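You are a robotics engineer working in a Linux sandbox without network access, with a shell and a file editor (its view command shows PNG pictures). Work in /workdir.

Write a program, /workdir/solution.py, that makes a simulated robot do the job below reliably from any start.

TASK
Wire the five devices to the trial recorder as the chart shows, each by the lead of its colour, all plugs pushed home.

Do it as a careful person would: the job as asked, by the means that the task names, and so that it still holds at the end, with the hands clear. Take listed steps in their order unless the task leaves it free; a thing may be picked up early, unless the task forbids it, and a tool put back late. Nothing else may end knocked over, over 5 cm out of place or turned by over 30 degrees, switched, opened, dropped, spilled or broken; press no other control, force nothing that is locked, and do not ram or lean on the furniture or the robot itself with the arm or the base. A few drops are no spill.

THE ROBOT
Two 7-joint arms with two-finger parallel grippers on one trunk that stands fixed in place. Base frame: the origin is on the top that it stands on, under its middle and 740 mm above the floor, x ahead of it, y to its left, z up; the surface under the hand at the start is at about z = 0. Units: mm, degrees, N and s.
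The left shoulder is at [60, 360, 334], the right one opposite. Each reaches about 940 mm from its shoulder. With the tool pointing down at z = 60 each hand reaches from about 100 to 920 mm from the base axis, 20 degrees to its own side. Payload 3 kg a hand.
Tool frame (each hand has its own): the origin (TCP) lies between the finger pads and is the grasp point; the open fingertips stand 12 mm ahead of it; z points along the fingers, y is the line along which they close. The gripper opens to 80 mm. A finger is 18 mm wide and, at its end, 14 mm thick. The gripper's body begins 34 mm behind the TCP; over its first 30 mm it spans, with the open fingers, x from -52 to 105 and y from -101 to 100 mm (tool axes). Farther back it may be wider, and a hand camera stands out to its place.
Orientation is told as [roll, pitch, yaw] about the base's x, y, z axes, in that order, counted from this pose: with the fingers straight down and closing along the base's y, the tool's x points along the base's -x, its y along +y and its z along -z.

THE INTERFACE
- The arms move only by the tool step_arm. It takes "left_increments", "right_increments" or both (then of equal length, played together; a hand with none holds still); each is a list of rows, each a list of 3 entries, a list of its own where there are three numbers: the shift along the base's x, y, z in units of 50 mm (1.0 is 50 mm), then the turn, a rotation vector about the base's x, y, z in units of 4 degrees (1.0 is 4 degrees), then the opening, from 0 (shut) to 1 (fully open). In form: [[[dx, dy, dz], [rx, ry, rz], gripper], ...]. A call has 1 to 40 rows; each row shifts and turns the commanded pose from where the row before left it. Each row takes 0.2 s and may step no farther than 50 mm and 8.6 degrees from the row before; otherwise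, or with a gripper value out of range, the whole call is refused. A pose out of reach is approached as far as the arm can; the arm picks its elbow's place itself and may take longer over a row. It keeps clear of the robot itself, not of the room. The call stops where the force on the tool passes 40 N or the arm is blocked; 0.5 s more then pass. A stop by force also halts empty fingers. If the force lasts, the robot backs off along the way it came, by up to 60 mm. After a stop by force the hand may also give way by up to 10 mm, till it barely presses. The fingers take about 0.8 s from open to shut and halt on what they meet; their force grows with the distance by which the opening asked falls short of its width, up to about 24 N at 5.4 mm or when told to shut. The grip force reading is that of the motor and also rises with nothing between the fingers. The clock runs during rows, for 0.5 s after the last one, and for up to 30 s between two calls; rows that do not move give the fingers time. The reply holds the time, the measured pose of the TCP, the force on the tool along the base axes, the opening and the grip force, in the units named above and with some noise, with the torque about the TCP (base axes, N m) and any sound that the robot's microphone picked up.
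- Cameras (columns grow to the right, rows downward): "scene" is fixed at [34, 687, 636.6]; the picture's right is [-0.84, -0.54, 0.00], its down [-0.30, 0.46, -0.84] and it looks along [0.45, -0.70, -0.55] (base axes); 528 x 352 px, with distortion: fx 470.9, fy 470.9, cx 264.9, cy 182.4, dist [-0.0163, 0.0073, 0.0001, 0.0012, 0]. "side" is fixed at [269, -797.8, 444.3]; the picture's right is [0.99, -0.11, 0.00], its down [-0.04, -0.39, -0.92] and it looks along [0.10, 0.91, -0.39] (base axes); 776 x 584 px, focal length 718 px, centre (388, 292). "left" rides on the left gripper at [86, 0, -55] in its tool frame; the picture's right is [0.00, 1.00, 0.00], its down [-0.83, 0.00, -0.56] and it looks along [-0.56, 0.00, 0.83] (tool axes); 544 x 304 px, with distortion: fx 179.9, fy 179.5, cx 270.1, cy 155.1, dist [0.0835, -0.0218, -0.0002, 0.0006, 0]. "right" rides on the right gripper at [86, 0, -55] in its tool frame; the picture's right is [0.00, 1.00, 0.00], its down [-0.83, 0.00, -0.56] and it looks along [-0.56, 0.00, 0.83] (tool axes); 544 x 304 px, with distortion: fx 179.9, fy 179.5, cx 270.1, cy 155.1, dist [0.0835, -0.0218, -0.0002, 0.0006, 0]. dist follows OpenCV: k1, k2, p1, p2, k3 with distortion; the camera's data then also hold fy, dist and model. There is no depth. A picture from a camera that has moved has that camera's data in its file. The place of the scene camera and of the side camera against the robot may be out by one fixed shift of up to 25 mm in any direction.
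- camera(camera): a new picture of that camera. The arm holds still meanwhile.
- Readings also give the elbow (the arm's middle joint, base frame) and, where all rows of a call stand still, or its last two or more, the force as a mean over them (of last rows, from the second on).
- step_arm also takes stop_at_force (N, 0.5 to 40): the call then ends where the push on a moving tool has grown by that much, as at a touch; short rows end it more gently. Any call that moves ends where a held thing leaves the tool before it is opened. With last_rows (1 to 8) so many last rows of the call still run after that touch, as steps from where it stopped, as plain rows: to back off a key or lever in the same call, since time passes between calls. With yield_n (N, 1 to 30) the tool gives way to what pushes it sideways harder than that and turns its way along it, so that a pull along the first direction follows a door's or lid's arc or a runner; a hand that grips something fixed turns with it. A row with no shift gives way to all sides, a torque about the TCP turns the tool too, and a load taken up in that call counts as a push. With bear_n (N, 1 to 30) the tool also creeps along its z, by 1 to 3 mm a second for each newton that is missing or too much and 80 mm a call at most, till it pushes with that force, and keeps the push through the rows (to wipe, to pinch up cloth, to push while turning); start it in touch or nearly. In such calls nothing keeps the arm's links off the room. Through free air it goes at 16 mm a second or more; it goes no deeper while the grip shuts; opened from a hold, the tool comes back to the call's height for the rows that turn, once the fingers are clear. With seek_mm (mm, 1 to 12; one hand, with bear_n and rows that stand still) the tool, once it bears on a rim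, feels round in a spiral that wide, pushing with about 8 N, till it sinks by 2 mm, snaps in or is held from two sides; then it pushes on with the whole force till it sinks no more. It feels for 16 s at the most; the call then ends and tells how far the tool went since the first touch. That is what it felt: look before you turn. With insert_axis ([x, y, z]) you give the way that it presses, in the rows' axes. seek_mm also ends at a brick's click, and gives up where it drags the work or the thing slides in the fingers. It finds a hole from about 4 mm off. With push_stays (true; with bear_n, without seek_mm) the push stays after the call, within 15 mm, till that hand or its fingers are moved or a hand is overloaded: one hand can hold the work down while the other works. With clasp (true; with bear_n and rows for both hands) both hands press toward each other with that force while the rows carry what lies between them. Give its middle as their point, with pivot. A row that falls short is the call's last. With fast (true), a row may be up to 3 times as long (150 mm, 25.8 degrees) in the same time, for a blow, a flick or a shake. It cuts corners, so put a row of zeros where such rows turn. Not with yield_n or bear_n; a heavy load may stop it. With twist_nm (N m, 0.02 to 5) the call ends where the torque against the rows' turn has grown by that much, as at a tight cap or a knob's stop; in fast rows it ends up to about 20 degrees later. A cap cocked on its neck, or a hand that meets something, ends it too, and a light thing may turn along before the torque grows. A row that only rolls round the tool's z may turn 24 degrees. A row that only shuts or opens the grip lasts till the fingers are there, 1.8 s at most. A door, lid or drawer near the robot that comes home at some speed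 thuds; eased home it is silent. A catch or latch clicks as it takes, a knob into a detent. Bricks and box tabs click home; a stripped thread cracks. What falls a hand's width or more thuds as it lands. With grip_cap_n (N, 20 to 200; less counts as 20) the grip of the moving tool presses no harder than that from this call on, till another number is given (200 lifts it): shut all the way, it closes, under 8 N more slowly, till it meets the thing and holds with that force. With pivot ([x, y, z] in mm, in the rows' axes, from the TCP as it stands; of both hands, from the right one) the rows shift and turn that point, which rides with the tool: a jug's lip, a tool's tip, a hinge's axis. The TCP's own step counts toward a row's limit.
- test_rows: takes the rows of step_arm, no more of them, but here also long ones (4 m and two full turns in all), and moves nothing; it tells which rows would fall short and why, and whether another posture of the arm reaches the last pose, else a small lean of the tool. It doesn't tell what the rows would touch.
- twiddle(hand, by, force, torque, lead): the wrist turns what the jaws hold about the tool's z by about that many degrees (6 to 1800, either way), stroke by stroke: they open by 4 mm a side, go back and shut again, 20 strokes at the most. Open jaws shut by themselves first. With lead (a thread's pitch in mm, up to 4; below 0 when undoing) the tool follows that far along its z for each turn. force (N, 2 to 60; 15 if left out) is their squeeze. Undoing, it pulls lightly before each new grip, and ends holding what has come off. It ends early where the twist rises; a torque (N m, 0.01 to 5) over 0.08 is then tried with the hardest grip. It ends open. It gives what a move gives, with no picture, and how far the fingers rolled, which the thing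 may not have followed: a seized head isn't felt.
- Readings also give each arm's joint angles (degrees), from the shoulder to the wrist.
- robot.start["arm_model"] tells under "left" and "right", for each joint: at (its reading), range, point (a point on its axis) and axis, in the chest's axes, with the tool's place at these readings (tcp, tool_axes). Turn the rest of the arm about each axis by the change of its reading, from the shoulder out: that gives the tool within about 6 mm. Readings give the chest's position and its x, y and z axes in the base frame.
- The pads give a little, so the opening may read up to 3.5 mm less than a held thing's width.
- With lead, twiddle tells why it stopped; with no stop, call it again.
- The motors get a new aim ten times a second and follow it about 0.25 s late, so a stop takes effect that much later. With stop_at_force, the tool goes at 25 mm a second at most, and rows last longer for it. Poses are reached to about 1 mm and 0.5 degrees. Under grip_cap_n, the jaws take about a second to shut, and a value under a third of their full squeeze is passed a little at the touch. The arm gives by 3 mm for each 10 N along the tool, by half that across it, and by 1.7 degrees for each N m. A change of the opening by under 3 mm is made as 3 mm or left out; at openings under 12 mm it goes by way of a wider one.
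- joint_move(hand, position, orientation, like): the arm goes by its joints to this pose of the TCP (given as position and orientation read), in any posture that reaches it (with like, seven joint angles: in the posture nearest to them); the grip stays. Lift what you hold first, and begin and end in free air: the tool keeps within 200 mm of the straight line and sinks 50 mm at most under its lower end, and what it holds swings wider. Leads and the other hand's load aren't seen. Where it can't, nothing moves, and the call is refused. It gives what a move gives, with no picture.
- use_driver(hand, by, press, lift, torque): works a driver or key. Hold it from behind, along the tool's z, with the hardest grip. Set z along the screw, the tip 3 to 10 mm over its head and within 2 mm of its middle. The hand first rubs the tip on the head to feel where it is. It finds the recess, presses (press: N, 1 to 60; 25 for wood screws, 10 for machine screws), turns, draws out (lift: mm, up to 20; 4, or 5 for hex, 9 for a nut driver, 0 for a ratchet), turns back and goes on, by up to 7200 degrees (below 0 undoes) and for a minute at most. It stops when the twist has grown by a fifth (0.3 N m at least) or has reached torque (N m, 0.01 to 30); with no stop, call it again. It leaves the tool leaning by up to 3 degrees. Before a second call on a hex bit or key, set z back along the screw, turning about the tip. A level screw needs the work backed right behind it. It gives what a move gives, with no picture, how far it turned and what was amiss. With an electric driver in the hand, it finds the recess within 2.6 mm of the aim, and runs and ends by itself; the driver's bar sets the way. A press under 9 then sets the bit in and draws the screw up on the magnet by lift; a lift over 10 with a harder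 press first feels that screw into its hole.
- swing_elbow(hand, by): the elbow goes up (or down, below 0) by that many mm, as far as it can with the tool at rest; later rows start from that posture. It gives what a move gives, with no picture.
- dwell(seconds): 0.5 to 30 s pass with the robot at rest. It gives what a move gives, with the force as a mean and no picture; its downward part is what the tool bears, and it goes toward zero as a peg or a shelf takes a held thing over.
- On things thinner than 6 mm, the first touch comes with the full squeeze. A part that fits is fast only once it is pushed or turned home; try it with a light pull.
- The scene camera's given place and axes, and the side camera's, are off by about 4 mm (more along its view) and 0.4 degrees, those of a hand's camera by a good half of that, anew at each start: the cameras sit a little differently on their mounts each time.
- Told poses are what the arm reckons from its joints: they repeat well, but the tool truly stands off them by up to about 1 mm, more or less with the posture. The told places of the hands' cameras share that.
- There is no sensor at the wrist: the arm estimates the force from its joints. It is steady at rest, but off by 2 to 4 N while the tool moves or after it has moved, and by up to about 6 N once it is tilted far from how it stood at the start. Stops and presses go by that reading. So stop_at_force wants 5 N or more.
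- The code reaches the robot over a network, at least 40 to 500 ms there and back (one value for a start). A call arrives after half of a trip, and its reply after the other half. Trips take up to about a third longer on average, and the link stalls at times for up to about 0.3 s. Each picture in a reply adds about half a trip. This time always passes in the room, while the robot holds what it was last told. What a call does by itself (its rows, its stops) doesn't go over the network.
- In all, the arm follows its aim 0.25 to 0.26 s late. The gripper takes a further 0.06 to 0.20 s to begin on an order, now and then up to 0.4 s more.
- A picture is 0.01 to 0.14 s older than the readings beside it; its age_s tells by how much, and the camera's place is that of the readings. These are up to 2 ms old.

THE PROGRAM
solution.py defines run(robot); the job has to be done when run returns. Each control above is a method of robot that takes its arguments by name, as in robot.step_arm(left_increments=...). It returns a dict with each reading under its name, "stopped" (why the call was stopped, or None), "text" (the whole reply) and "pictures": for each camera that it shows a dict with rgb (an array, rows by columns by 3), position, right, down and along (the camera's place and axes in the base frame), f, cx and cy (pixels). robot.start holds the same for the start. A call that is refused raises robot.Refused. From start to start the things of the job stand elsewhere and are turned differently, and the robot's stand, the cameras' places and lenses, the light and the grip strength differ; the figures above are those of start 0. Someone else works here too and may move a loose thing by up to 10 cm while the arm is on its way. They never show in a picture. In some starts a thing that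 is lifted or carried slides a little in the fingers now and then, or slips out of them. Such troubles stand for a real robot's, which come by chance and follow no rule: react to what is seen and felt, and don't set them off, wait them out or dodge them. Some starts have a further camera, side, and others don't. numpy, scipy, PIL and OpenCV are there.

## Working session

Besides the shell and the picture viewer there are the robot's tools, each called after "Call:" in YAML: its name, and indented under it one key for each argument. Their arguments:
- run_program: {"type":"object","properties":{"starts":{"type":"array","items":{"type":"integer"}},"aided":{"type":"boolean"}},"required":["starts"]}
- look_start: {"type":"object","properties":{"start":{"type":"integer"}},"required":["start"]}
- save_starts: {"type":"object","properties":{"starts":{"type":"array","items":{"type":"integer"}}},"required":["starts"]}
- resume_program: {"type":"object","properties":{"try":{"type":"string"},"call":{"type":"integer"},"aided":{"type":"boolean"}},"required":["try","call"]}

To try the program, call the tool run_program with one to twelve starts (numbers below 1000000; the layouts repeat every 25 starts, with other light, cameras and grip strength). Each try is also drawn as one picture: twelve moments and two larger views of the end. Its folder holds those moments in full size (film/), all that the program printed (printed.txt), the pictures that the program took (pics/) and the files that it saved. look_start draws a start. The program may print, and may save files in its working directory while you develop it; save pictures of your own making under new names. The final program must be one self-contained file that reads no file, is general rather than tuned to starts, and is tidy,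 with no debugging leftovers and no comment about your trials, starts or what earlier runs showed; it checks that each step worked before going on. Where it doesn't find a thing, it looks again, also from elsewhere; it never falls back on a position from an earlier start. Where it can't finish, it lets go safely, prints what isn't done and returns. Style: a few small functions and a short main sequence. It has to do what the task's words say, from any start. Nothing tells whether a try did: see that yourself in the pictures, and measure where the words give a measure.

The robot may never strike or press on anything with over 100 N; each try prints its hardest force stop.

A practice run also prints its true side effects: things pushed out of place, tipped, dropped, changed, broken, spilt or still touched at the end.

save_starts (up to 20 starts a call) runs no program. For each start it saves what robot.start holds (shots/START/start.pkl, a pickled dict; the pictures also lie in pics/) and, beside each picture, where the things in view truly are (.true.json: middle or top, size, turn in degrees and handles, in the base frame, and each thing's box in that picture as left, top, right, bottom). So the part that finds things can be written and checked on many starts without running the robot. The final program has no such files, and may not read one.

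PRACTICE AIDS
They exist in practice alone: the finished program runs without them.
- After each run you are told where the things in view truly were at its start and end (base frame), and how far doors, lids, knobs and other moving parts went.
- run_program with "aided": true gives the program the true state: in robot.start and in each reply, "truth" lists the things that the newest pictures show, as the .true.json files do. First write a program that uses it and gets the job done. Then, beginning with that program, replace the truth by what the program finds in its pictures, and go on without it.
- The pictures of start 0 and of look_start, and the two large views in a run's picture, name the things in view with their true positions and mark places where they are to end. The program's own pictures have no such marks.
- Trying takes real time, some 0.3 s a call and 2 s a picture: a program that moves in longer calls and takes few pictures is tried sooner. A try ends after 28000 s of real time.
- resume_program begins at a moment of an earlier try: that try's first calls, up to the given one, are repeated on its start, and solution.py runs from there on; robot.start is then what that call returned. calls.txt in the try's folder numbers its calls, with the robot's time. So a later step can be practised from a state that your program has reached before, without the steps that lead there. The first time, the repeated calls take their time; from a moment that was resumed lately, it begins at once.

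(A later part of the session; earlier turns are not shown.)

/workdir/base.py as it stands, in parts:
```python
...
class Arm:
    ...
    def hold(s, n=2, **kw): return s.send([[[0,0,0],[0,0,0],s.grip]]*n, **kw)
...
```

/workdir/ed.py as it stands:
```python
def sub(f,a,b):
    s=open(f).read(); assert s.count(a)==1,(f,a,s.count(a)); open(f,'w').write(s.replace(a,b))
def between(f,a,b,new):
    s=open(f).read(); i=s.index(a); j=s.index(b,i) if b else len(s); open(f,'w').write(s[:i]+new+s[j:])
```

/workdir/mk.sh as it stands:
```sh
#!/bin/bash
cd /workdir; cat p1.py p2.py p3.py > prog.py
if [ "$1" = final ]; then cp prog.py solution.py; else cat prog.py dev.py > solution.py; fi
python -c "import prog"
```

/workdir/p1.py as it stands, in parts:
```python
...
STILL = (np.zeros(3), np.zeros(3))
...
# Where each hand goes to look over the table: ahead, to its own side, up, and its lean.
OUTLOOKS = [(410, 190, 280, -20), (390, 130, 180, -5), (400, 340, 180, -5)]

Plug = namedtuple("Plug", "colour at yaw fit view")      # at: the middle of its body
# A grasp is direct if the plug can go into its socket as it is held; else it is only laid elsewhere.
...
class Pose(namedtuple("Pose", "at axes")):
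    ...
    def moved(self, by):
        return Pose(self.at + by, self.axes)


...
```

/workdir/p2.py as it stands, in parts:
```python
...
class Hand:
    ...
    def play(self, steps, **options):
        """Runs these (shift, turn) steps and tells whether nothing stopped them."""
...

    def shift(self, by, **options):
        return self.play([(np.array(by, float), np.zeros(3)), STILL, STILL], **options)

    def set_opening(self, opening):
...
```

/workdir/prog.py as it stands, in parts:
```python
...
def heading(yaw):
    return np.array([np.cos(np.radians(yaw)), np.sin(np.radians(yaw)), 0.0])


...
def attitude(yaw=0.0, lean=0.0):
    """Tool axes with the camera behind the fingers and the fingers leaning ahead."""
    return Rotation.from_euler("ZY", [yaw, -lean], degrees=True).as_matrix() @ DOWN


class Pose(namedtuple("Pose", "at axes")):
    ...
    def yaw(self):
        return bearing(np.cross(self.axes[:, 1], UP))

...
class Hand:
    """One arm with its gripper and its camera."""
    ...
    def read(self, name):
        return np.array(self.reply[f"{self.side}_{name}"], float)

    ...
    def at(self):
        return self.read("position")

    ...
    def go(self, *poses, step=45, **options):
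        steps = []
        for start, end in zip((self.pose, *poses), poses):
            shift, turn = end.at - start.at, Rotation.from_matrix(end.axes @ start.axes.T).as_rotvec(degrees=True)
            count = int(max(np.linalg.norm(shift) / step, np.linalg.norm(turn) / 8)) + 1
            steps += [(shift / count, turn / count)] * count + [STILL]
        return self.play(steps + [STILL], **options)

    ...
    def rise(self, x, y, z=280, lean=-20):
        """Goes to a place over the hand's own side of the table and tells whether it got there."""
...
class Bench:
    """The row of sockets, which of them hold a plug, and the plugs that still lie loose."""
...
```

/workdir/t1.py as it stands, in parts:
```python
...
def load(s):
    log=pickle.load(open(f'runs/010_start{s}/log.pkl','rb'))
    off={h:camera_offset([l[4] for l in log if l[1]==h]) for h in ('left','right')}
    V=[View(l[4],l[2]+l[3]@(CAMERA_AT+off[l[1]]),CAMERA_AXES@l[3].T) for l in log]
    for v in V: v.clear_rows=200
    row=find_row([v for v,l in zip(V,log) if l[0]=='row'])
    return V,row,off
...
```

```bash
cd /workdir; cat > ta.py <<'E'
import pickle,re,glob,numpy as np
from prog import *
rows=[]
for d in sorted(glob.glob('runs/02[58]_*'))+sorted(glob.glob('runs/020_*')):
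    L=open(d+'/dev.txt').read().split('\n'); EV=None
    for i,l in enumerate(L):
        m=re.match(r' aim pic(\d+) (\w+) (\w+) \((.*?),(.*?)\) yaw(\S+) fit\S+ skew(\S+) lean(\S+) hold(\S+)',l)
        if not m: continue
        side=m[2]; x,y,yaw,skew,lean,hold=map(float,m.groups()[3:]); sign=1 if side=='left' else -1
        if y*sign>-150: continue
        nxt=[]
        for k in L[i+1:i+8]:
            nxt.append(k)
            if k.startswith(' take'): break
        g=[k for k in nxt if k.startswith('   grip')]
        if g: at=np.array(eval(g[0].split()[1]))
        else: at=np.array([x,y,15])-(hold-16)*heading(yaw)
        ax=attitude(yaw+skew,lean); arm=at-207*ax[:,2]-[60,360*sign,334]
        if EV is None: EV=pickle.load(open(d+'/dev.pkl','rb'))[0]
        rows.append((np.linalg.norm(arm),d[5:],side,at.round(),yaw+skew,lean,bool(g),EV[int(m[1])][2][1].round(), any('stopped' in k for k in nxt[:2])))
for r in sorted(rows,key=lambda r:r[0]): print('%.0f'%r[0],*r[1:])
E
python ta.py
```

```text
505 028_start62 right [287.  93.  14.] 15.0 6.0 True [ 410. -190.  280.] False
521 020_start4 right [272. 170.  16.] 99.0 22.0 True [271. 172.  76.] False
529 025_start34 right [270. 128.  16.] 19.0 6.0 True [285. 157.  76.] False
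552 020_start6 left [ 244. -170.   14.] -79.0 6.0 True [ 244. -169.   74.] False
557 020_start12 right [324. 142.  14.] 73.0 6.0 True [ 410. -190.  279.] False
570 028_start63 right [316. 176.  15.] 7.0 22.0 True [317. 175.  75.] False
574 020_start15 right [313. 219.  16.] 87.0 22.0 True [312. 220.  74.] False
575 028_start65 right [312. 223.  16.] 82.0 22.0 True [309. 222.  75.] False
578 020_start6 left [ 201. -226.   15.] -78.0 10.0 True [ 200. -227.   75.] False
579 028_start56 left [ 293. -217.   15.] -80.0 16.0 True [ 292. -217.   76.] False
584 028_start52 right [324. 185.  16.] 5.0 22.0 True [324. 187.  75.] False
585 020_start2 right [323. 185.  16.] 4.0 22.0 True [324. 184.  76.] False
587 028_start63 left [ 377. -141.   14.] -22.0 6.0 True [ 360. -236.  163.] False
587 020_start4 right [268. 236.  16.] 80.0 16.0 True [269. 237.  74.] False
589 020_start6 left [ 239. -200.   14.] -10.0 6.0 True [ 319. -212.   75.] False
590 028_start61 right [325. 179.  13.] 61.0 6.0 True [ 410. -189.  280.] False
593 028_start52 left [ 332. -166.   16.] 8.0 10.0 True [ 332. -166.   75.] False
593 020_start6 left [ 416. -128.   14.] -48.0 6.0 True [ 374. -177.   76.] False
599 028_start66 left [ 302. -190.   13.] -12.0 6.0 True [ 410. -190.  280.] False
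600 028_start66 left [ 327. -186.   13.] -38.0 6.0 True [ 355. -210.   75.] False
604 025_start28 right [291. 205.  13.] 34.0 6.0 True [ 409. -190.  280.] False
605 025_start33 right [295. 266.  16.] 76.0 22.0 True [294. 262.  75.] False
607 028_start49 left [ 320. -204.   16.] -21.0 10.0 True [ 319. -203.   75.] False
607 025_start28 right [326. 200.  16.] 17.0 10.0 True [324. 197.  75.] False
607 020_start6 left [ 264. -192.   14.] 41.0 6.0 True [ 271. -186.   76.] False
609 025_start28 right [318. 260.  16.] 54.0 22.0 True [316. 257.  75.] False
609 028_start65 right [335. 207.  14.] 37.0 10.0 True [333. 206.  75.] False
612 025_start45 left [ 300. -208.   14.] -24.0 6.0 True [ 343. -232.   75.] False
615 020_start4 right [240. 206.  13.] 313.0 6.0 True [249. 214.  75.] False
616 025_start34 right [327. 178.  14.] -36.0 6.0 True [330. 176.  76.] False
616 025_start33 right [334. 203.  14.] 50.0 6.0 True [ 409. -190.  280.] False
619 028_start56 left [ 322. -212.   17.] -10.0 10.0 True [ 320. -210.   74.] False
621 020_start6 left [ 370. -175.   14.] 8.0 6.0 True [ 395. -173.   74.] False
625 020_start18 left [ 261. -278.   16.] -86.0 16.0 True [ 260. -279.   75.] False
626 025_start35 right [330. 272.  16.] 83.0 22.0 True [330. 272.  75.] False
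627 028_start68 right [352. 199.  14.] 15.0 6.0 True [384. 209.  76.] False
628 028_start63 left [ 354. -203.   14.] -29.0 6.0 True [ 386. -260.  161.] False
629 020_start6 left [ 239. -215.   15.] 43.0 10.0 True [ 238. -216.   75.] False
632 025_start33 right [352. 212.  14.] 46.0 6.0 True [ 410. -190.  280.] False
632 028_start49 left [ 322. -265.   16.] -68.0 16.0 True [ 319. -266.   75.] False
633 020_start6 left [ 322. -187.   16.] 51.0 10.0 True [ 321. -186.   75.] False
634 028_start64 right [291. 204.  15.] -43.0 10.0 True [293. 204.  75.] False
636 025_start33 right [330. 193.  15.] -40.0 10.0 True [328. 193.  75.] False
636 020_start18 left [ 340. -221.   14.] -91.0 6.0 True [ 341. -226.   75.] False
636 028_start52 left [ 338. -213.   15.] 7.0 10.0 True [ 338. -212.   75.] False
638 020_start6 left [ 243. -229.   15.] 34.0 10.0 True [ 242. -230.   76.] False
639 028_start64 right [335. 225.  14.] 30.0 6.0 True [ 410. -190.  280.] False
640 025_start28 right [330. 214.  14.] -11.0 6.0 True [ 410. -190.  280.] False
641 028_start49 right [346. 214.  14.] 3.0 6.0 True [351. 212.  75.] False
641 025_start26 right [297. 302.  16.] 55.0 22.0 True [294. 302.  75.] False
642 025_start28 right [299. 212.  15.] -40.0 10.0 True [298. 210.  75.] False
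643 025_start45 left [ 331. -273.   15.] -65.0 16.0 True [ 333. -256.  140.] False
646 028_start62 left [ 346. -270.   15.] -59.0 16.0 True [ 335. -242.  137.] False
647 025_start35 right [300. 243.  15.] 0.0 10.0 True [299. 243.  75.] False
647 025_start35 right [303. 245.  14.] 24.0 6.0 True [306. 247.  75.] False
648 020_start4 right [205. 240.  15.] 313.0 10.0 False [212. 223. 146.] False
649 028_start62 left [ 368. -232.   15.] -28.0 10.0 True [ 338. -216.   75.] False
651 025_start33 right [335. 239.  14.] 33.0 6.0 True [337. 240.  74.] False
653 020_start18 right [345. 235.  14.] 26.0 6.0 True [ 410. -190.  280.] False
654 028_start64 right [330. 228.  14.] -18.0 6.0 True [336. 226.  74.] False
662 020_start18 left [ 322. -271.   15.] -39.0 10.0 True [ 328. -279.   75.] False
665 025_start28 right [331. 231.  13.] -37.0 6.0 True [336. 226.  75.] False
665 025_start26 right [329. 270.  15.] 35.0 10.0 True [330. 252. 141.] False
666 025_start33 left [ 302. -253.   15.] 14.0 10.0 True [ 301. -255.   74.] False
667 028_start49 right [306. 236.  14.] -40.0 10.0 True [307. 235.  76.] False
671 025_start26 right [296. 248.  16.] -33.0 10.0 True [294. 249.  75.] False
677 025_start26 right [340. 260.  13.] 12.0 6.0 True [ 411. -190.  280.] False
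679 020_start14 right [321. 270.  14.] 0.0 10.0 True [322. 271.  75.] False
683 028_start49 right [329. 252.  14.] -37.0 6.0 True [331. 248.  75.] False
685 025_start32 left [ 324. -274.   15.] 1.0 10.0 True [ 325. -276.   75.] False
685 020_start15 left [ 299. -325.   16.] -45.0 16.0 True [ 296. -327.   75.] False
687 025_start26 right [327. 266.  14.] -16.0 6.0 True [329. 263.  75.] False
692 025_start32 left [ 376. -259.   15.] 5.0 10.0 True [ 381. -259.   75.] False
694 028_start65 left [ 295. -319.   15.] -52.0 10.0 True [ 296. -316.  137.] False
698 025_start48 right [408. 236.  14.] -23.0 6.0 True [413. 234.  75.] False
699 025_start33 left [ 326. -266.   14.] 37.0 10.0 True [ 325. -268.   76.] False
701 025_start48 right [423. 227.  15.] -32.0 10.0 True [397. 230.  74.] False
705 028_start63 left [ 334. -316.   17.] -90.0 10.0 True [ 334. -298.  141.] False
709 028_start52 left [ 381. -351.   16.] -40.0 27.0 True [ 361. -266.  158.] False
710 020_start11 right [339. 285.  14.] -15.0 6.0 True [377. 266.  75.] False
710 025_start48 left [ 373. -271.   15.] 18.0 10.0 True [ 371. -272.   76.] False
710 028_start65 left [ 338. -303.   13.] -32.0 6.0 True [ 347. -256.  150.] False
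711 025_start45 right [353. 270.  15.] -34.0 10.0 True [355. 271.  76.] False
713 025_start46 right [334. 271.  15.] -49.0 10.0 True [333. 273.  75.] False
715 020_start11 right [334. 281.  15.] -35.0 10.0 True [334. 283.  75.] False
717 020_start11 right [391. 277.  17.] -2.0 6.0 True [395. 275.  75.] False
718 025_start46 right [379. 269.  13.] -34.0 6.0 True [384. 286.  75.] False
718 025_start44 right [383. 283.  15.] -8.0 10.0 True [382. 281.  75.] False
720 028_start54 left [ 295. -370.   15.] -76.0 16.0 True [ 309. -302.  152.] False
720 025_start46 right [388. 270.  13.] -29.0 6.0 True [389. 265.  74.] False
721 028_start68 left [ 385. -326.   15.] -33.0 16.0 False [ 387. -256.  155.] False
721 028_start68 left [ 385. -326.   15.] -33.0 16.0 False [ 385. -255.  154.] False
728 020_start15 left [ 370. -321.   15.] -31.0 10.0 True [ 368. -324.   75.] False
730 028_start65 left [ 371. -323.   15.] -32.0 10.0 False [ 374. -253.  155.] False
730 028_start54 left [ 405. -294.   14.] -32.0 6.0 True [ 416. -276.  142.] False
730 020_start2 left [ 369. -307.   14.] -16.0 6.0 True [ 375. -311.   75.] False
734 028_start54 left [ 325. -338.   14.] -70.0 6.0 True [ 343. -244.  161.] False
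743 020_start17 right [344. 313.  15.] -27.0 10.0 True [342. 315.  75.] False
745 028_start63 left [ 342. -340.   15.] -36.0 6.0 False [ 350. -258.  157.] False
746 020_start2 left [ 337. -382.   15.] -57.0 16.0 True [ 336. -382.   75.] False
747 028_start64 right [368. 324.  15.] -2.0 10.0 False [370. 294. 144.] False
747 028_start64 right [368. 325.  15.] -2.0 10.0 False [370. 293. 144.] False
747 028_start64 right [368. 325.  15.] -2.0 10.0 False [370. 296. 143.] False
749 028_start63 left [ 378. -331.   15.] 1.0 16.0 False [ 377. -293.  146.] False
750 028_start63 left [ 378. -331.   15.] 1.0 16.0 False [ 377. -293.  146.] False
750 028_start63 left [ 332. -342.   15.] -11.0 6.0 False [ 350. -257.  158.] False
751 025_start44 right [382. 329.  15.] -8.0 27.0 False [380. 303. 141.] False
751 025_start44 right [382. 330.  15.] -8.0 27.0 False [384. 303. 142.] False
757 028_start63 left [ 314. -346.   15.] 13.0 6.0 False [ 346. -289.  146.] False
```

```bash
cd /workdir; ls shots | tr '\n' ' '; python - <<'E'
import glob,cv2,numpy as np
ims=[]
for s in range(25):
    f=glob.glob(f'shots/{s}/pics/*scene.png')
    im=cv2.imread(f[0]) if f else np.zeros((352,528,3),np.uint8)
    im=cv2.resize(im,(360,240)); cv2.putText(im,str(s),(5,20),0,0.7,(0,255,255),2); ims.append(im)
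cv2.imwrite('v/rooms.png',np.vstack([np.hstack(ims[i:i+5]) for i in range(0,25,5)]))
ims=[]
for s in range(25):
    f=glob.glob(f'shots/{s}/pics/*side.png')
    if not f: continue
    im=cv2.resize(cv2.imread(f[0]),(388,292)); cv2.putText(im,str(s),(5,20),0,0.7,(0,255,255),2); ims.append(im)
ims+= [np.zeros_like(ims[0])]*(-len(ims)%4)
cv2.imwrite('v/rooms2.png',np.vstack([np.hstack(ims[i:i+4]) for i in range(0,len(ims),4)]))
E
```

```text
0 1 10 11 12 13 14 15 16 17 18 19 2 20 21 22 23 24 3 4 5 6 7 8 9 
```

View /workdir/v/rooms.png

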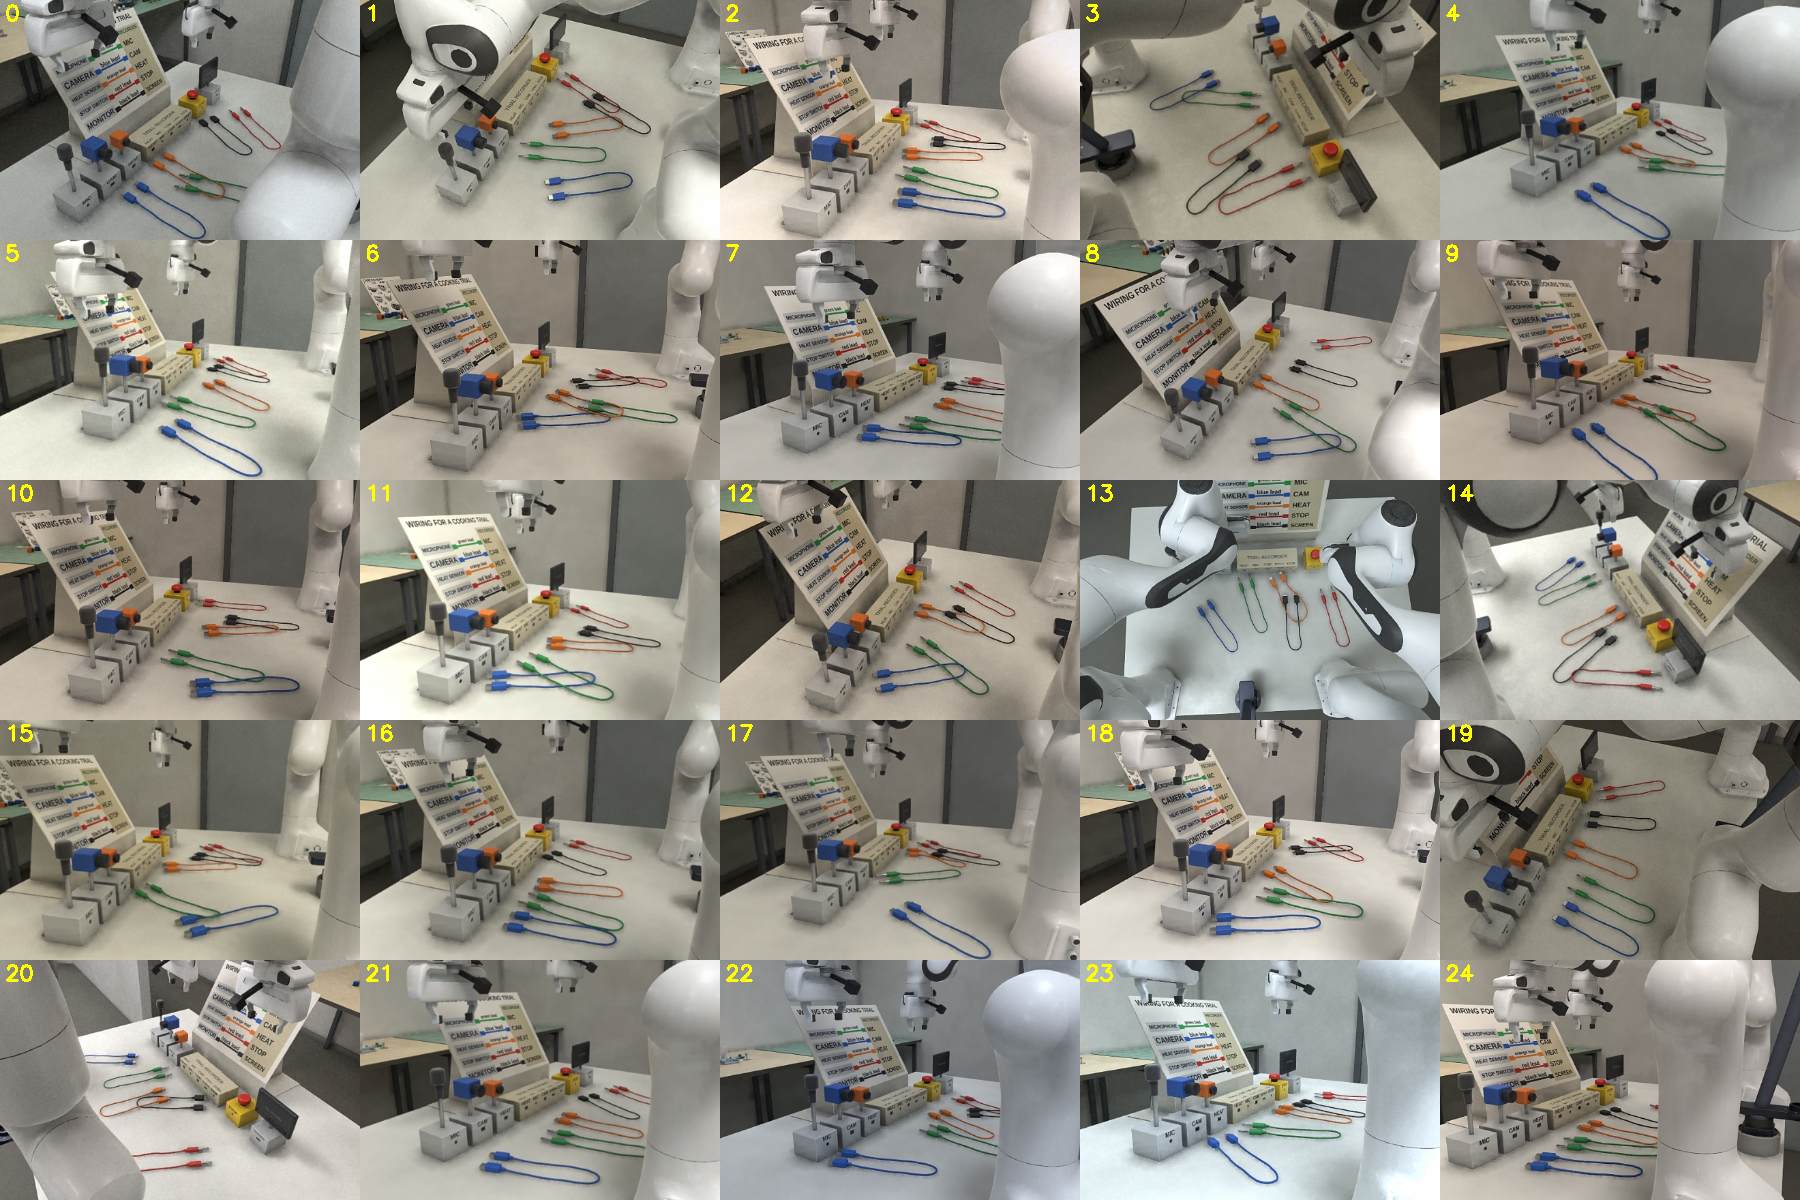

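View /workdir/v/rooms2.png

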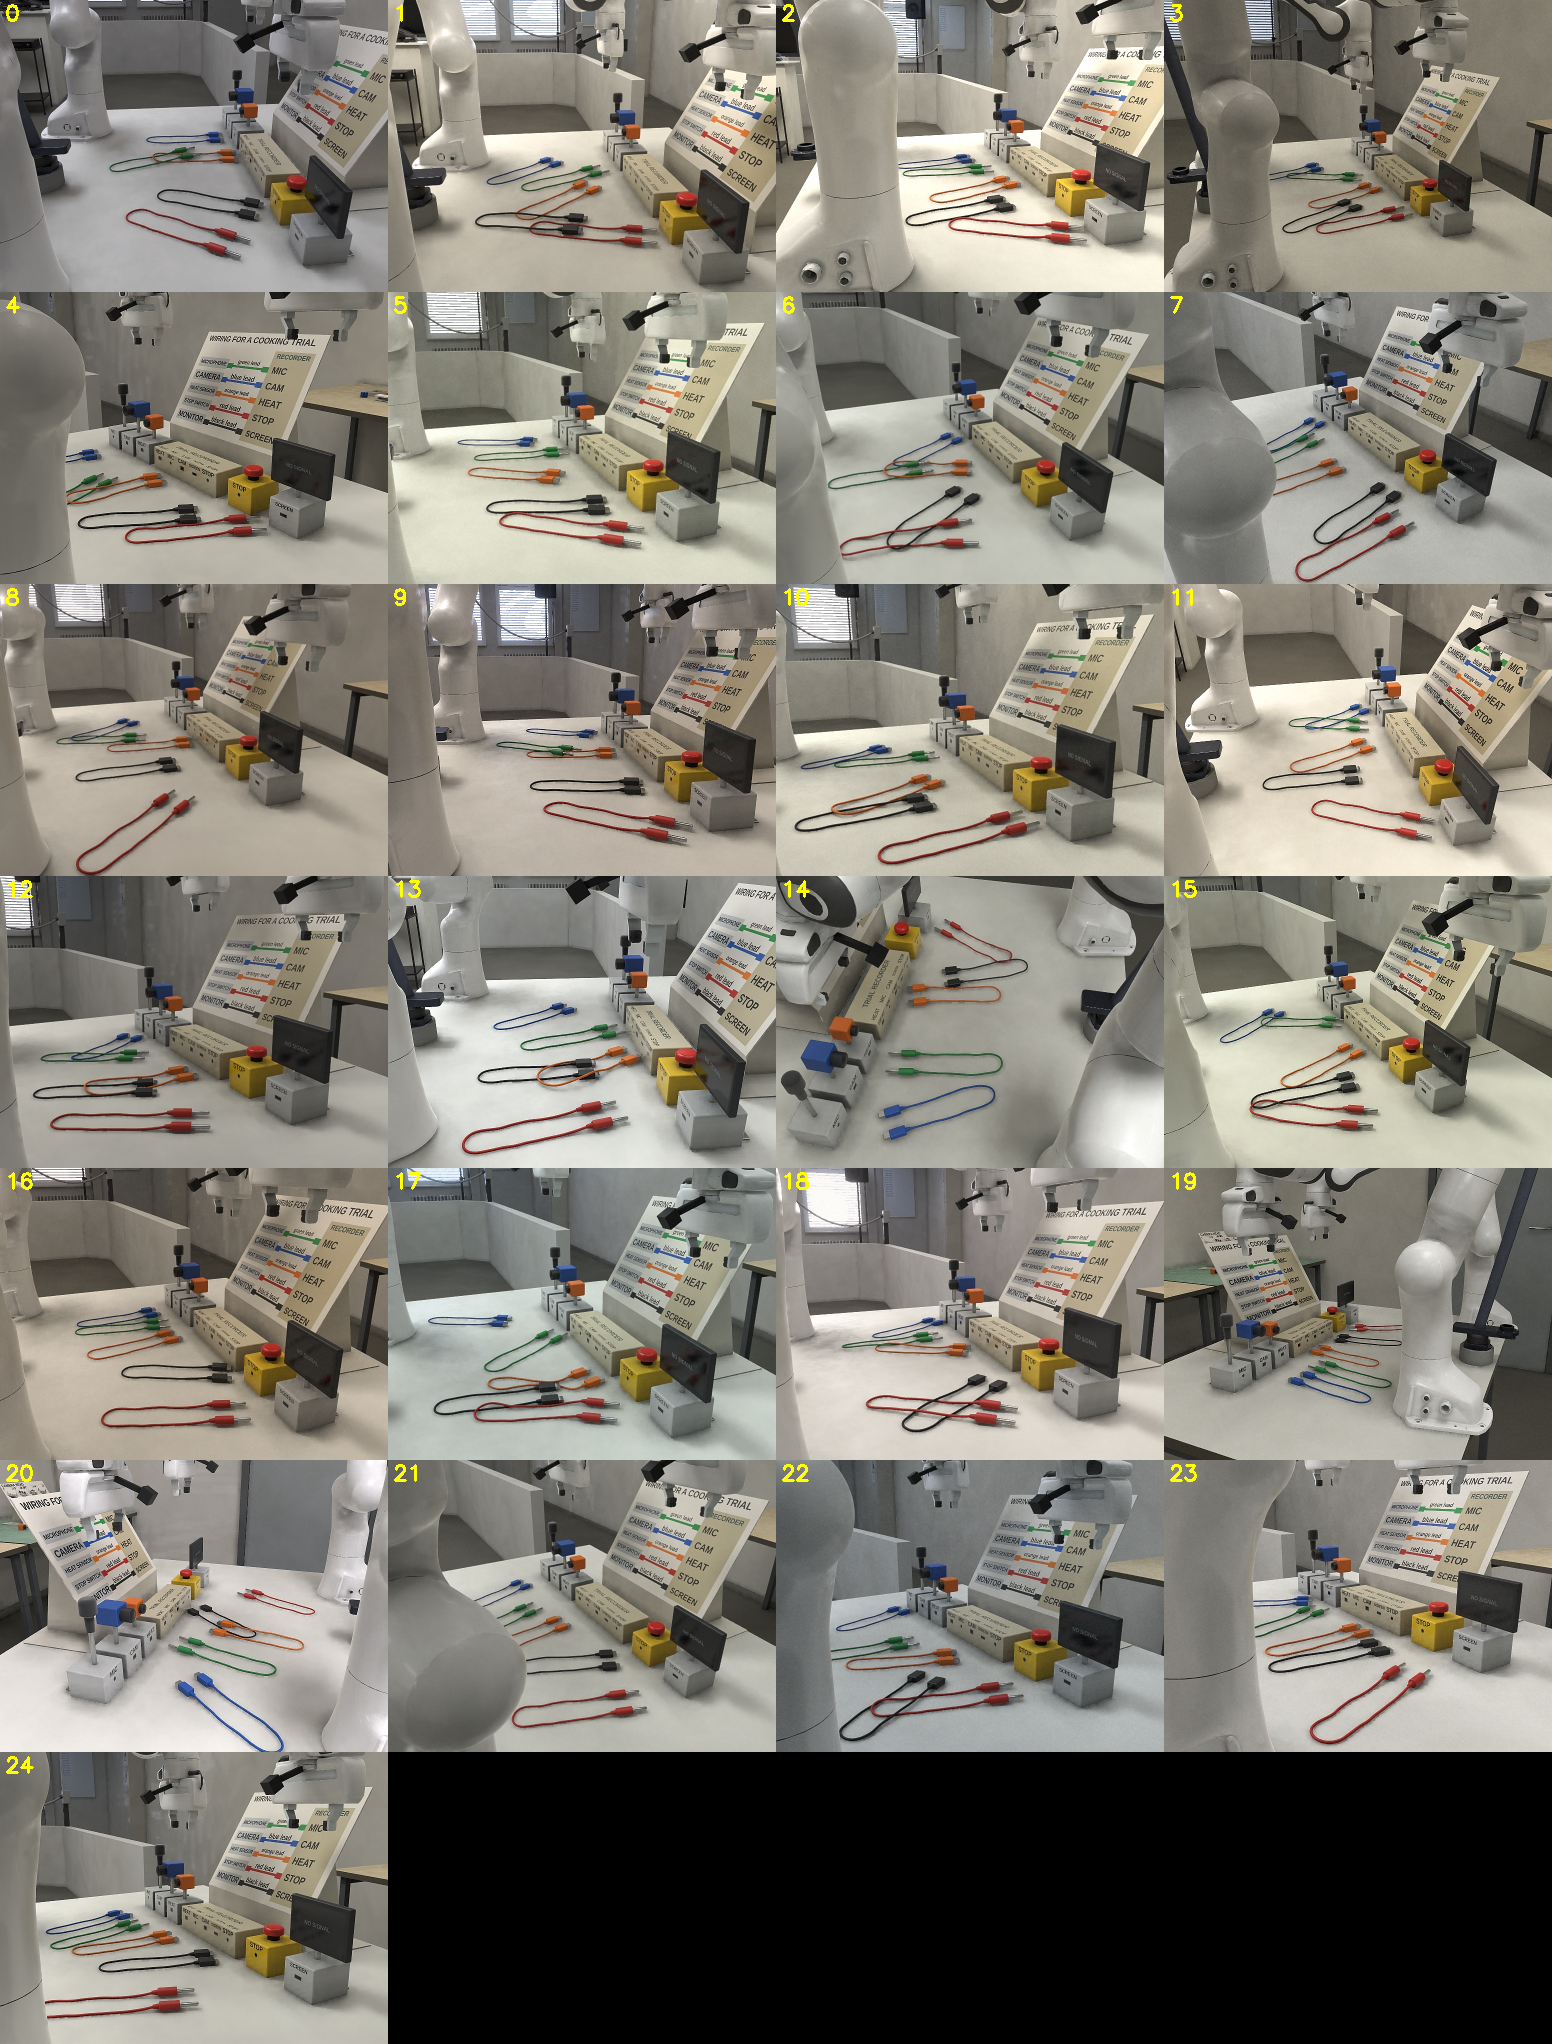

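```bash
cd /workdir; grep -n -A6 "^def make_way" runs/020_start2/solution.py runs/025_start44/solution.py; grep -n -A16 "def rise" runs/020_start2/solution.py; grep -n -B1 -A3 "make_way(" runs/020_start2/solution.py | head -50; grep -c unfold runs/028_*/dev.txt
```

```text
runs/020_start2/solution.py:877:def make_way(hands, busy):
runs/020_start2/solution.py-878-    for hand in hands:
runs/020_start2/solution.py-879-        if hand is not busy:
runs/020_start2/solution.py-880-            hand.rise(410, 440, 300)
runs/020_start2/solution.py-881-
runs/020_start2/solution.py-882-
runs/020_start2/solution.py-883-def look_for_row(hands):
--
runs/025_start44/solution.py:900:def make_way(hands, busy):
runs/025_start44/solution.py-901-    for hand in hands:
runs/025_start44/solution.py-902-        if hand is not busy:
runs/025_start44/solution.py-903-            hand.rise(410, 440, 300)
runs/025_start44/solution.py-904-
runs/025_start44/solution.py-905-
runs/025_start44/solution.py-906-def look_for_row(hands):
377:    def rise(self, x, y, z=280, lean=-20):
378-        """Goes to a place over the hand's own side of the table."""
379-        pose = Pose(np.array([x, self.sign * y, z], float), attitude(0, lean))
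380-        self.go(pose)
381-        if z > 250 and abs(self.read("joint angles")[[2, 4]]).max() > 55:
382-            self.unfold(pose)
383-
384-    def strain(self, pose):
385-        """A cost for poses too near the shoulder, too far from it, or with the wrist turned too far."""
386-        arm = pose.at - 207 * pose.axes[:, 2] - [60, 360 * self.sign, 334]
387-        cost = 7 * np.maximum(0, 295 - np.hypot(arm[..., 0], arm[..., 1])) + 0.05 * abs(arm[..., 1])
388-        cost += 20 * np.maximum(0, np.linalg.norm(arm, axis=-1) - 750)
389-        return cost + 8 * np.maximum(0, abs(pose.yaw - bearing(arm.T).T) - 110)
390-
391-
392-def hand_points(opening):
393-    """Points all over the gripper, in the tool's axes."""
850-    behind = stop.moved([-KIND[CHART[socket.label]].tip / 2 - 6, 0, 0])
851:    make_way(hands, hand)
852-    hand.opening = 24
853-    hand.go(lane(bench, behind, 150), lane(bench, behind), step=25)
854-    if hand.go(behind, step=10, **GENTLY):
--
864-    """Plugs the chosen plug in, or else lays it where it can be taken better."""
865:    make_way(hands, grasp.hand)
866-    aimed = aim(bench, grasp)
867-    bench.tried.append(aimed or grasp)
868-    held = aimed and take(bench, aimed)
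--
876-
877:def make_way(hands, busy):
878-    for hand in hands:
879-        if hand is not busy:
880-            hand.rise(410, 440, 300)
--
887-        for hand in hands:
888:            make_way(hands, hand)
889-            hand.rise(x - 30, 330)
890-            shots[hand].append(hand.shoot())
891-            for y in (330, 190, 50):
runs/028_start49/dev.txt:4
runs/028_start50/dev.txt:6
runs/028_start52/dev.txt:3
runs/028_start54/dev.txt:3
runs/028_start56/dev.txt:1
runs/028_start61/dev.txt:7
runs/028_start62/dev.txt:2
runs/028_start63/dev.txt:5
runs/028_start64/dev.txt:8
runs/028_start65/dev.txt:4
runs/028_start66/dev.txt:9
runs/028_start68/dev.txt:7
```

```bash
cd /workdir; cat p1.py p2.py p3.py > prog.py; cat > x.py <<'E'


def run(robot):
    L, R = hands = [Hand(robot, "left"), Hand(robot, "right")]
    bench = Bench(np.array([510., -50, 0]))
    for park in ((410, 440, 300), (380, 560, 300)):
        R.rise(*park)
        print("park", R.at, R.read("joint angles"))
        for at, yaw, lean in (((385, -326), -33, 16), ((378, -331), 1, 16), ((342, -340), -36, 6), ((382, -330), 8, 27), ((400, -300), 30, 10)):
            for back in (-20, 5):
                L.rise(410, 190)
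                pose = Pose(np.r_[at, 135.], attitude(yaw, back))
                a = L.go(pose); p = L.at; s = L.reply["stopped"]
                low = Pose(np.r_[at, 75.], attitude(yaw, lean))
                b = L.go(low, step=25)
                print(at, yaw, lean, back, "|", a, p, s, "|", b, L.at, L.reply["stopped"], L.read("joint angles").round())
                L.go(Pose(np.r_[L.at[:2] + [0, 60], 150], attitude(0, 5)))
E
cat prog.py x.py > solution.py
```

```text
(no output)
```

Call:
run_program:
  starts: [4]
  aided: true

```text
start 4: the program ran to its end; ended at 219 s after 85 calls; force stops 0; side effects: none; picture: runs/029_start4/film.png
truly, at the start (base frame, mm): green lead middle [227.0, 18.0, 3.0]; green plug middle [341.0, 87.0, 8.0], turned -70.0 degrees; green plug middle [358.0, 42.0, 8.0], turned -70.0 degrees; blue lead middle [294.0, 295.0, 3.0]; blue plug middle [419.0, 287.0, 7.0], turned -104.0 degrees; blue plug middle [407.0, 241.0, 7.0], turned -104.0 degrees; orange lead middle [331.0, 5.0, 5.0]; orange plug middle [459.0, 12.0, 7.0], turned -107.0 degrees; orange plug middle [444.0, -33.0, 7.0], turned -107.0 degrees; red lead middle [353.0, -241.0, 3.0]; red plug middle [481.0, -285.0, 8.0], turned -123.0 degrees; red plug middle [455.0, -325.0, 8.0], turned -123.0 degrees; black lead middle [305.0, -140.0, 3.0]; black plug middle [421.0, -183.0, 6.0], turned -122.0 degrees; black plug middle [396.0, -223.0, 6.0], turned -122.0 degrees; wiring chart middle [730.0, -31.0, 173.0], turned -90.0 degrees
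truly, at the end (base frame, mm): green lead middle [227.0, 18.0, 3.0]; green plug middle [341.0, 87.0, 8.0], turned -70.0 degrees; green plug middle [358.0, 42.0, 8.0], turned -70.0 degrees; blue lead middle [294.0, 295.0, 3.0]; blue plug middle [419.0, 287.0, 7.0], turned -104.0 degrees; blue plug middle [407.0, 241.0, 7.0], turned -104.0 degrees; orange lead middle [331.0, 5.0, 5.0]; orange plug middle [459.0, 12.0, 7.0], turned -107.0 degrees; orange plug middle [444.0, -33.0, 7.0], turned -107.0 degrees; red lead middle [353.0, -241.0, 3.0]; red plug middle [481.0, -285.0, 8.0], turned -123.0 degrees; red plug middle [455.0, -325.0, 8.0], turned -123.0 degrees; black lead middle [305.0, -140.0, 3.0]; black plug middle [421.0, -183.0, 6.0], turned -122.0 degrees; black plug middle [396.0, -223.0, 6.0], turned -122.0 degrees; wiring chart middle [730.0, -31.0, 173.0], turned -90.0 degrees
] None [46. 51. 20. 68. -4. 80. 34.]
(385, -326) -33 16 5 | True [ 384.9 -325.7  135.3] None | True [ 384.6 -326.1   75.9] None [ 62.  51.   4.  84. -21.  34.  48.]
(378, -331) 1 16 -20 | True [ 379.5 -294.7  144.4] None | True [ 379.8 -294.5  144.6] None [55. 51.  7. 68. 13. 72. 56.]
(378, -331) 1 16 5 | True [ 378.4 -330.5  134.9] None | True [ 378.9 -331.5   75.4] None [ 74.  55.  -9.  75. -10.  45.  77.]
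(342, -340) -36 6 -20 | True [ 354.3 -251.6  158.5] None | True [ 354.  -253.8  157.1] None [61. 45.  1. 75. 10. 77. 27.]
(342, -340) -36 6 5 | True [ 342.5 -339.5  134.6] None | True [ 342.7 -339.6   74.9] None [75. 54. -9. 77.  5. 45. 31.]
(382, -330) 8 27 -20 | True [ 383.3 -303.9  142.9] None | True [ 383.4 -303.8  143. ] None [ 70.  54. -16.  65.  33.  74.  54.]
(382, -330) 8 27 5 | True [ 382.8 -320.5  137.9] None | True [ 382.5 -330.1   74.7] None [ 97.  64. -39.  76.  11.  45.  78.]
(400, -300) 30 10 -20 | True [ 399.7 -299.6  134.3] None | True [ 400.2 -300.6  100.5] None [ 86.  57. -35.  74.  37.  59.  75.]
(400, -300) 30 10 5 | True [ 400.  -293.7  137.1] None | True [ 400.2 -300.2   74.8] None [ 57.  54.  10.  74. -23.  54. 108.]
park [ 379.9 -560.4  299.7] [-12.1 -17.1 -14.7 139.2 -13.1  76.4 -19.9]
(385, -326) -33 16 -20 | True [ 384.9 -305.8  140.1] None | True [ 385.8 -326.1   75.3] None [ 58.  51.   9.  84. -26.  34.  50.]
(385, -326) -33 16 5 | True [ 385.1 -326.1  134.1] None | True [ 384.9 -326.1   75.7] None [ 62.  51.   4.  84. -21.  33.  47.]
(378, -331) 1 16 -20 | True [ 378.  -331.8  134.3] None | True [ 378.6 -329.9   74.8] None [ 75.  55. -10.  76.  -9.  45.  77.]
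(378, -331) 1 16 5 | True [ 377.1 -330.5  135.3] None | True [ 378.5 -331.3   75.1] None [ 76.  55. -12.  76.  -8.  45.  76.]
(342, -340) -36 6 -20 | True [ 343.8 -326.2  138.8] None | True [ 342.3 -340.1   75.3] None [68. 53.  1. 77. -6. 45. 36.]
(342, -340) -36 6 5 | True [ 342.4 -339.5  135.7] None | True [ 342.2 -339.9   74.7] None [71. 53. -3. 77. -2. 45. 34.]
(382, -330) 8 27 -20 | True [ 381.9 -330.2  135.6] None | True [ 382.2 -330.7   75.4] None [ 94.  62. -34.  75.   4.  45.  82.]
(382, -330) 8 27 5 | True [ 381.9 -330.4  135.1] None | True [ 382.  -330.    75.4] None [ 93.  62. -34.  75.   3.  45.  82.]
(400, -300) 30 10 -20 | True [ 399.5 -301.   135. ] None | True [ 400.4 -299.7   74.4] None [ 88.  61. -35.  73.  24.  56.  85.]
(400, -300) 30 10 5 | True [ 400.3 -299.3  134.6] None | True [ 400.6 -299.6   75.1] None [ 87.  60. -32.  73.  22.  55.  86.]
```

```bash
cd /workdir; python - <<'E'
from ed import *
sub('p3.py','hand.rise(410, 440, 300)','hand.rise(*PARKED)')
sub('p1.py','''OUTLOOKS = [(410, 190, 280, -20), (390, 130, 180, -5), (400, 340, 180, -5)]
''','''OUTLOOKS = [(410, 190, 280, -20), (390, 130, 180, -5), (400, 340, 180, -5)]
PARKED = (380, 560, 300, -20)       # far enough out for the other hand to reach across
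''')
sub('p2.py','''    def shift(self, by, **options):
        return self.play([(np.array(by, float), np.zeros(3)), STILL, STILL], **options)
''','''    def shift(self, by):
        return self.go(self.pose.moved(by))
''')
E
./mk.sh
```

```text
(no output)
```

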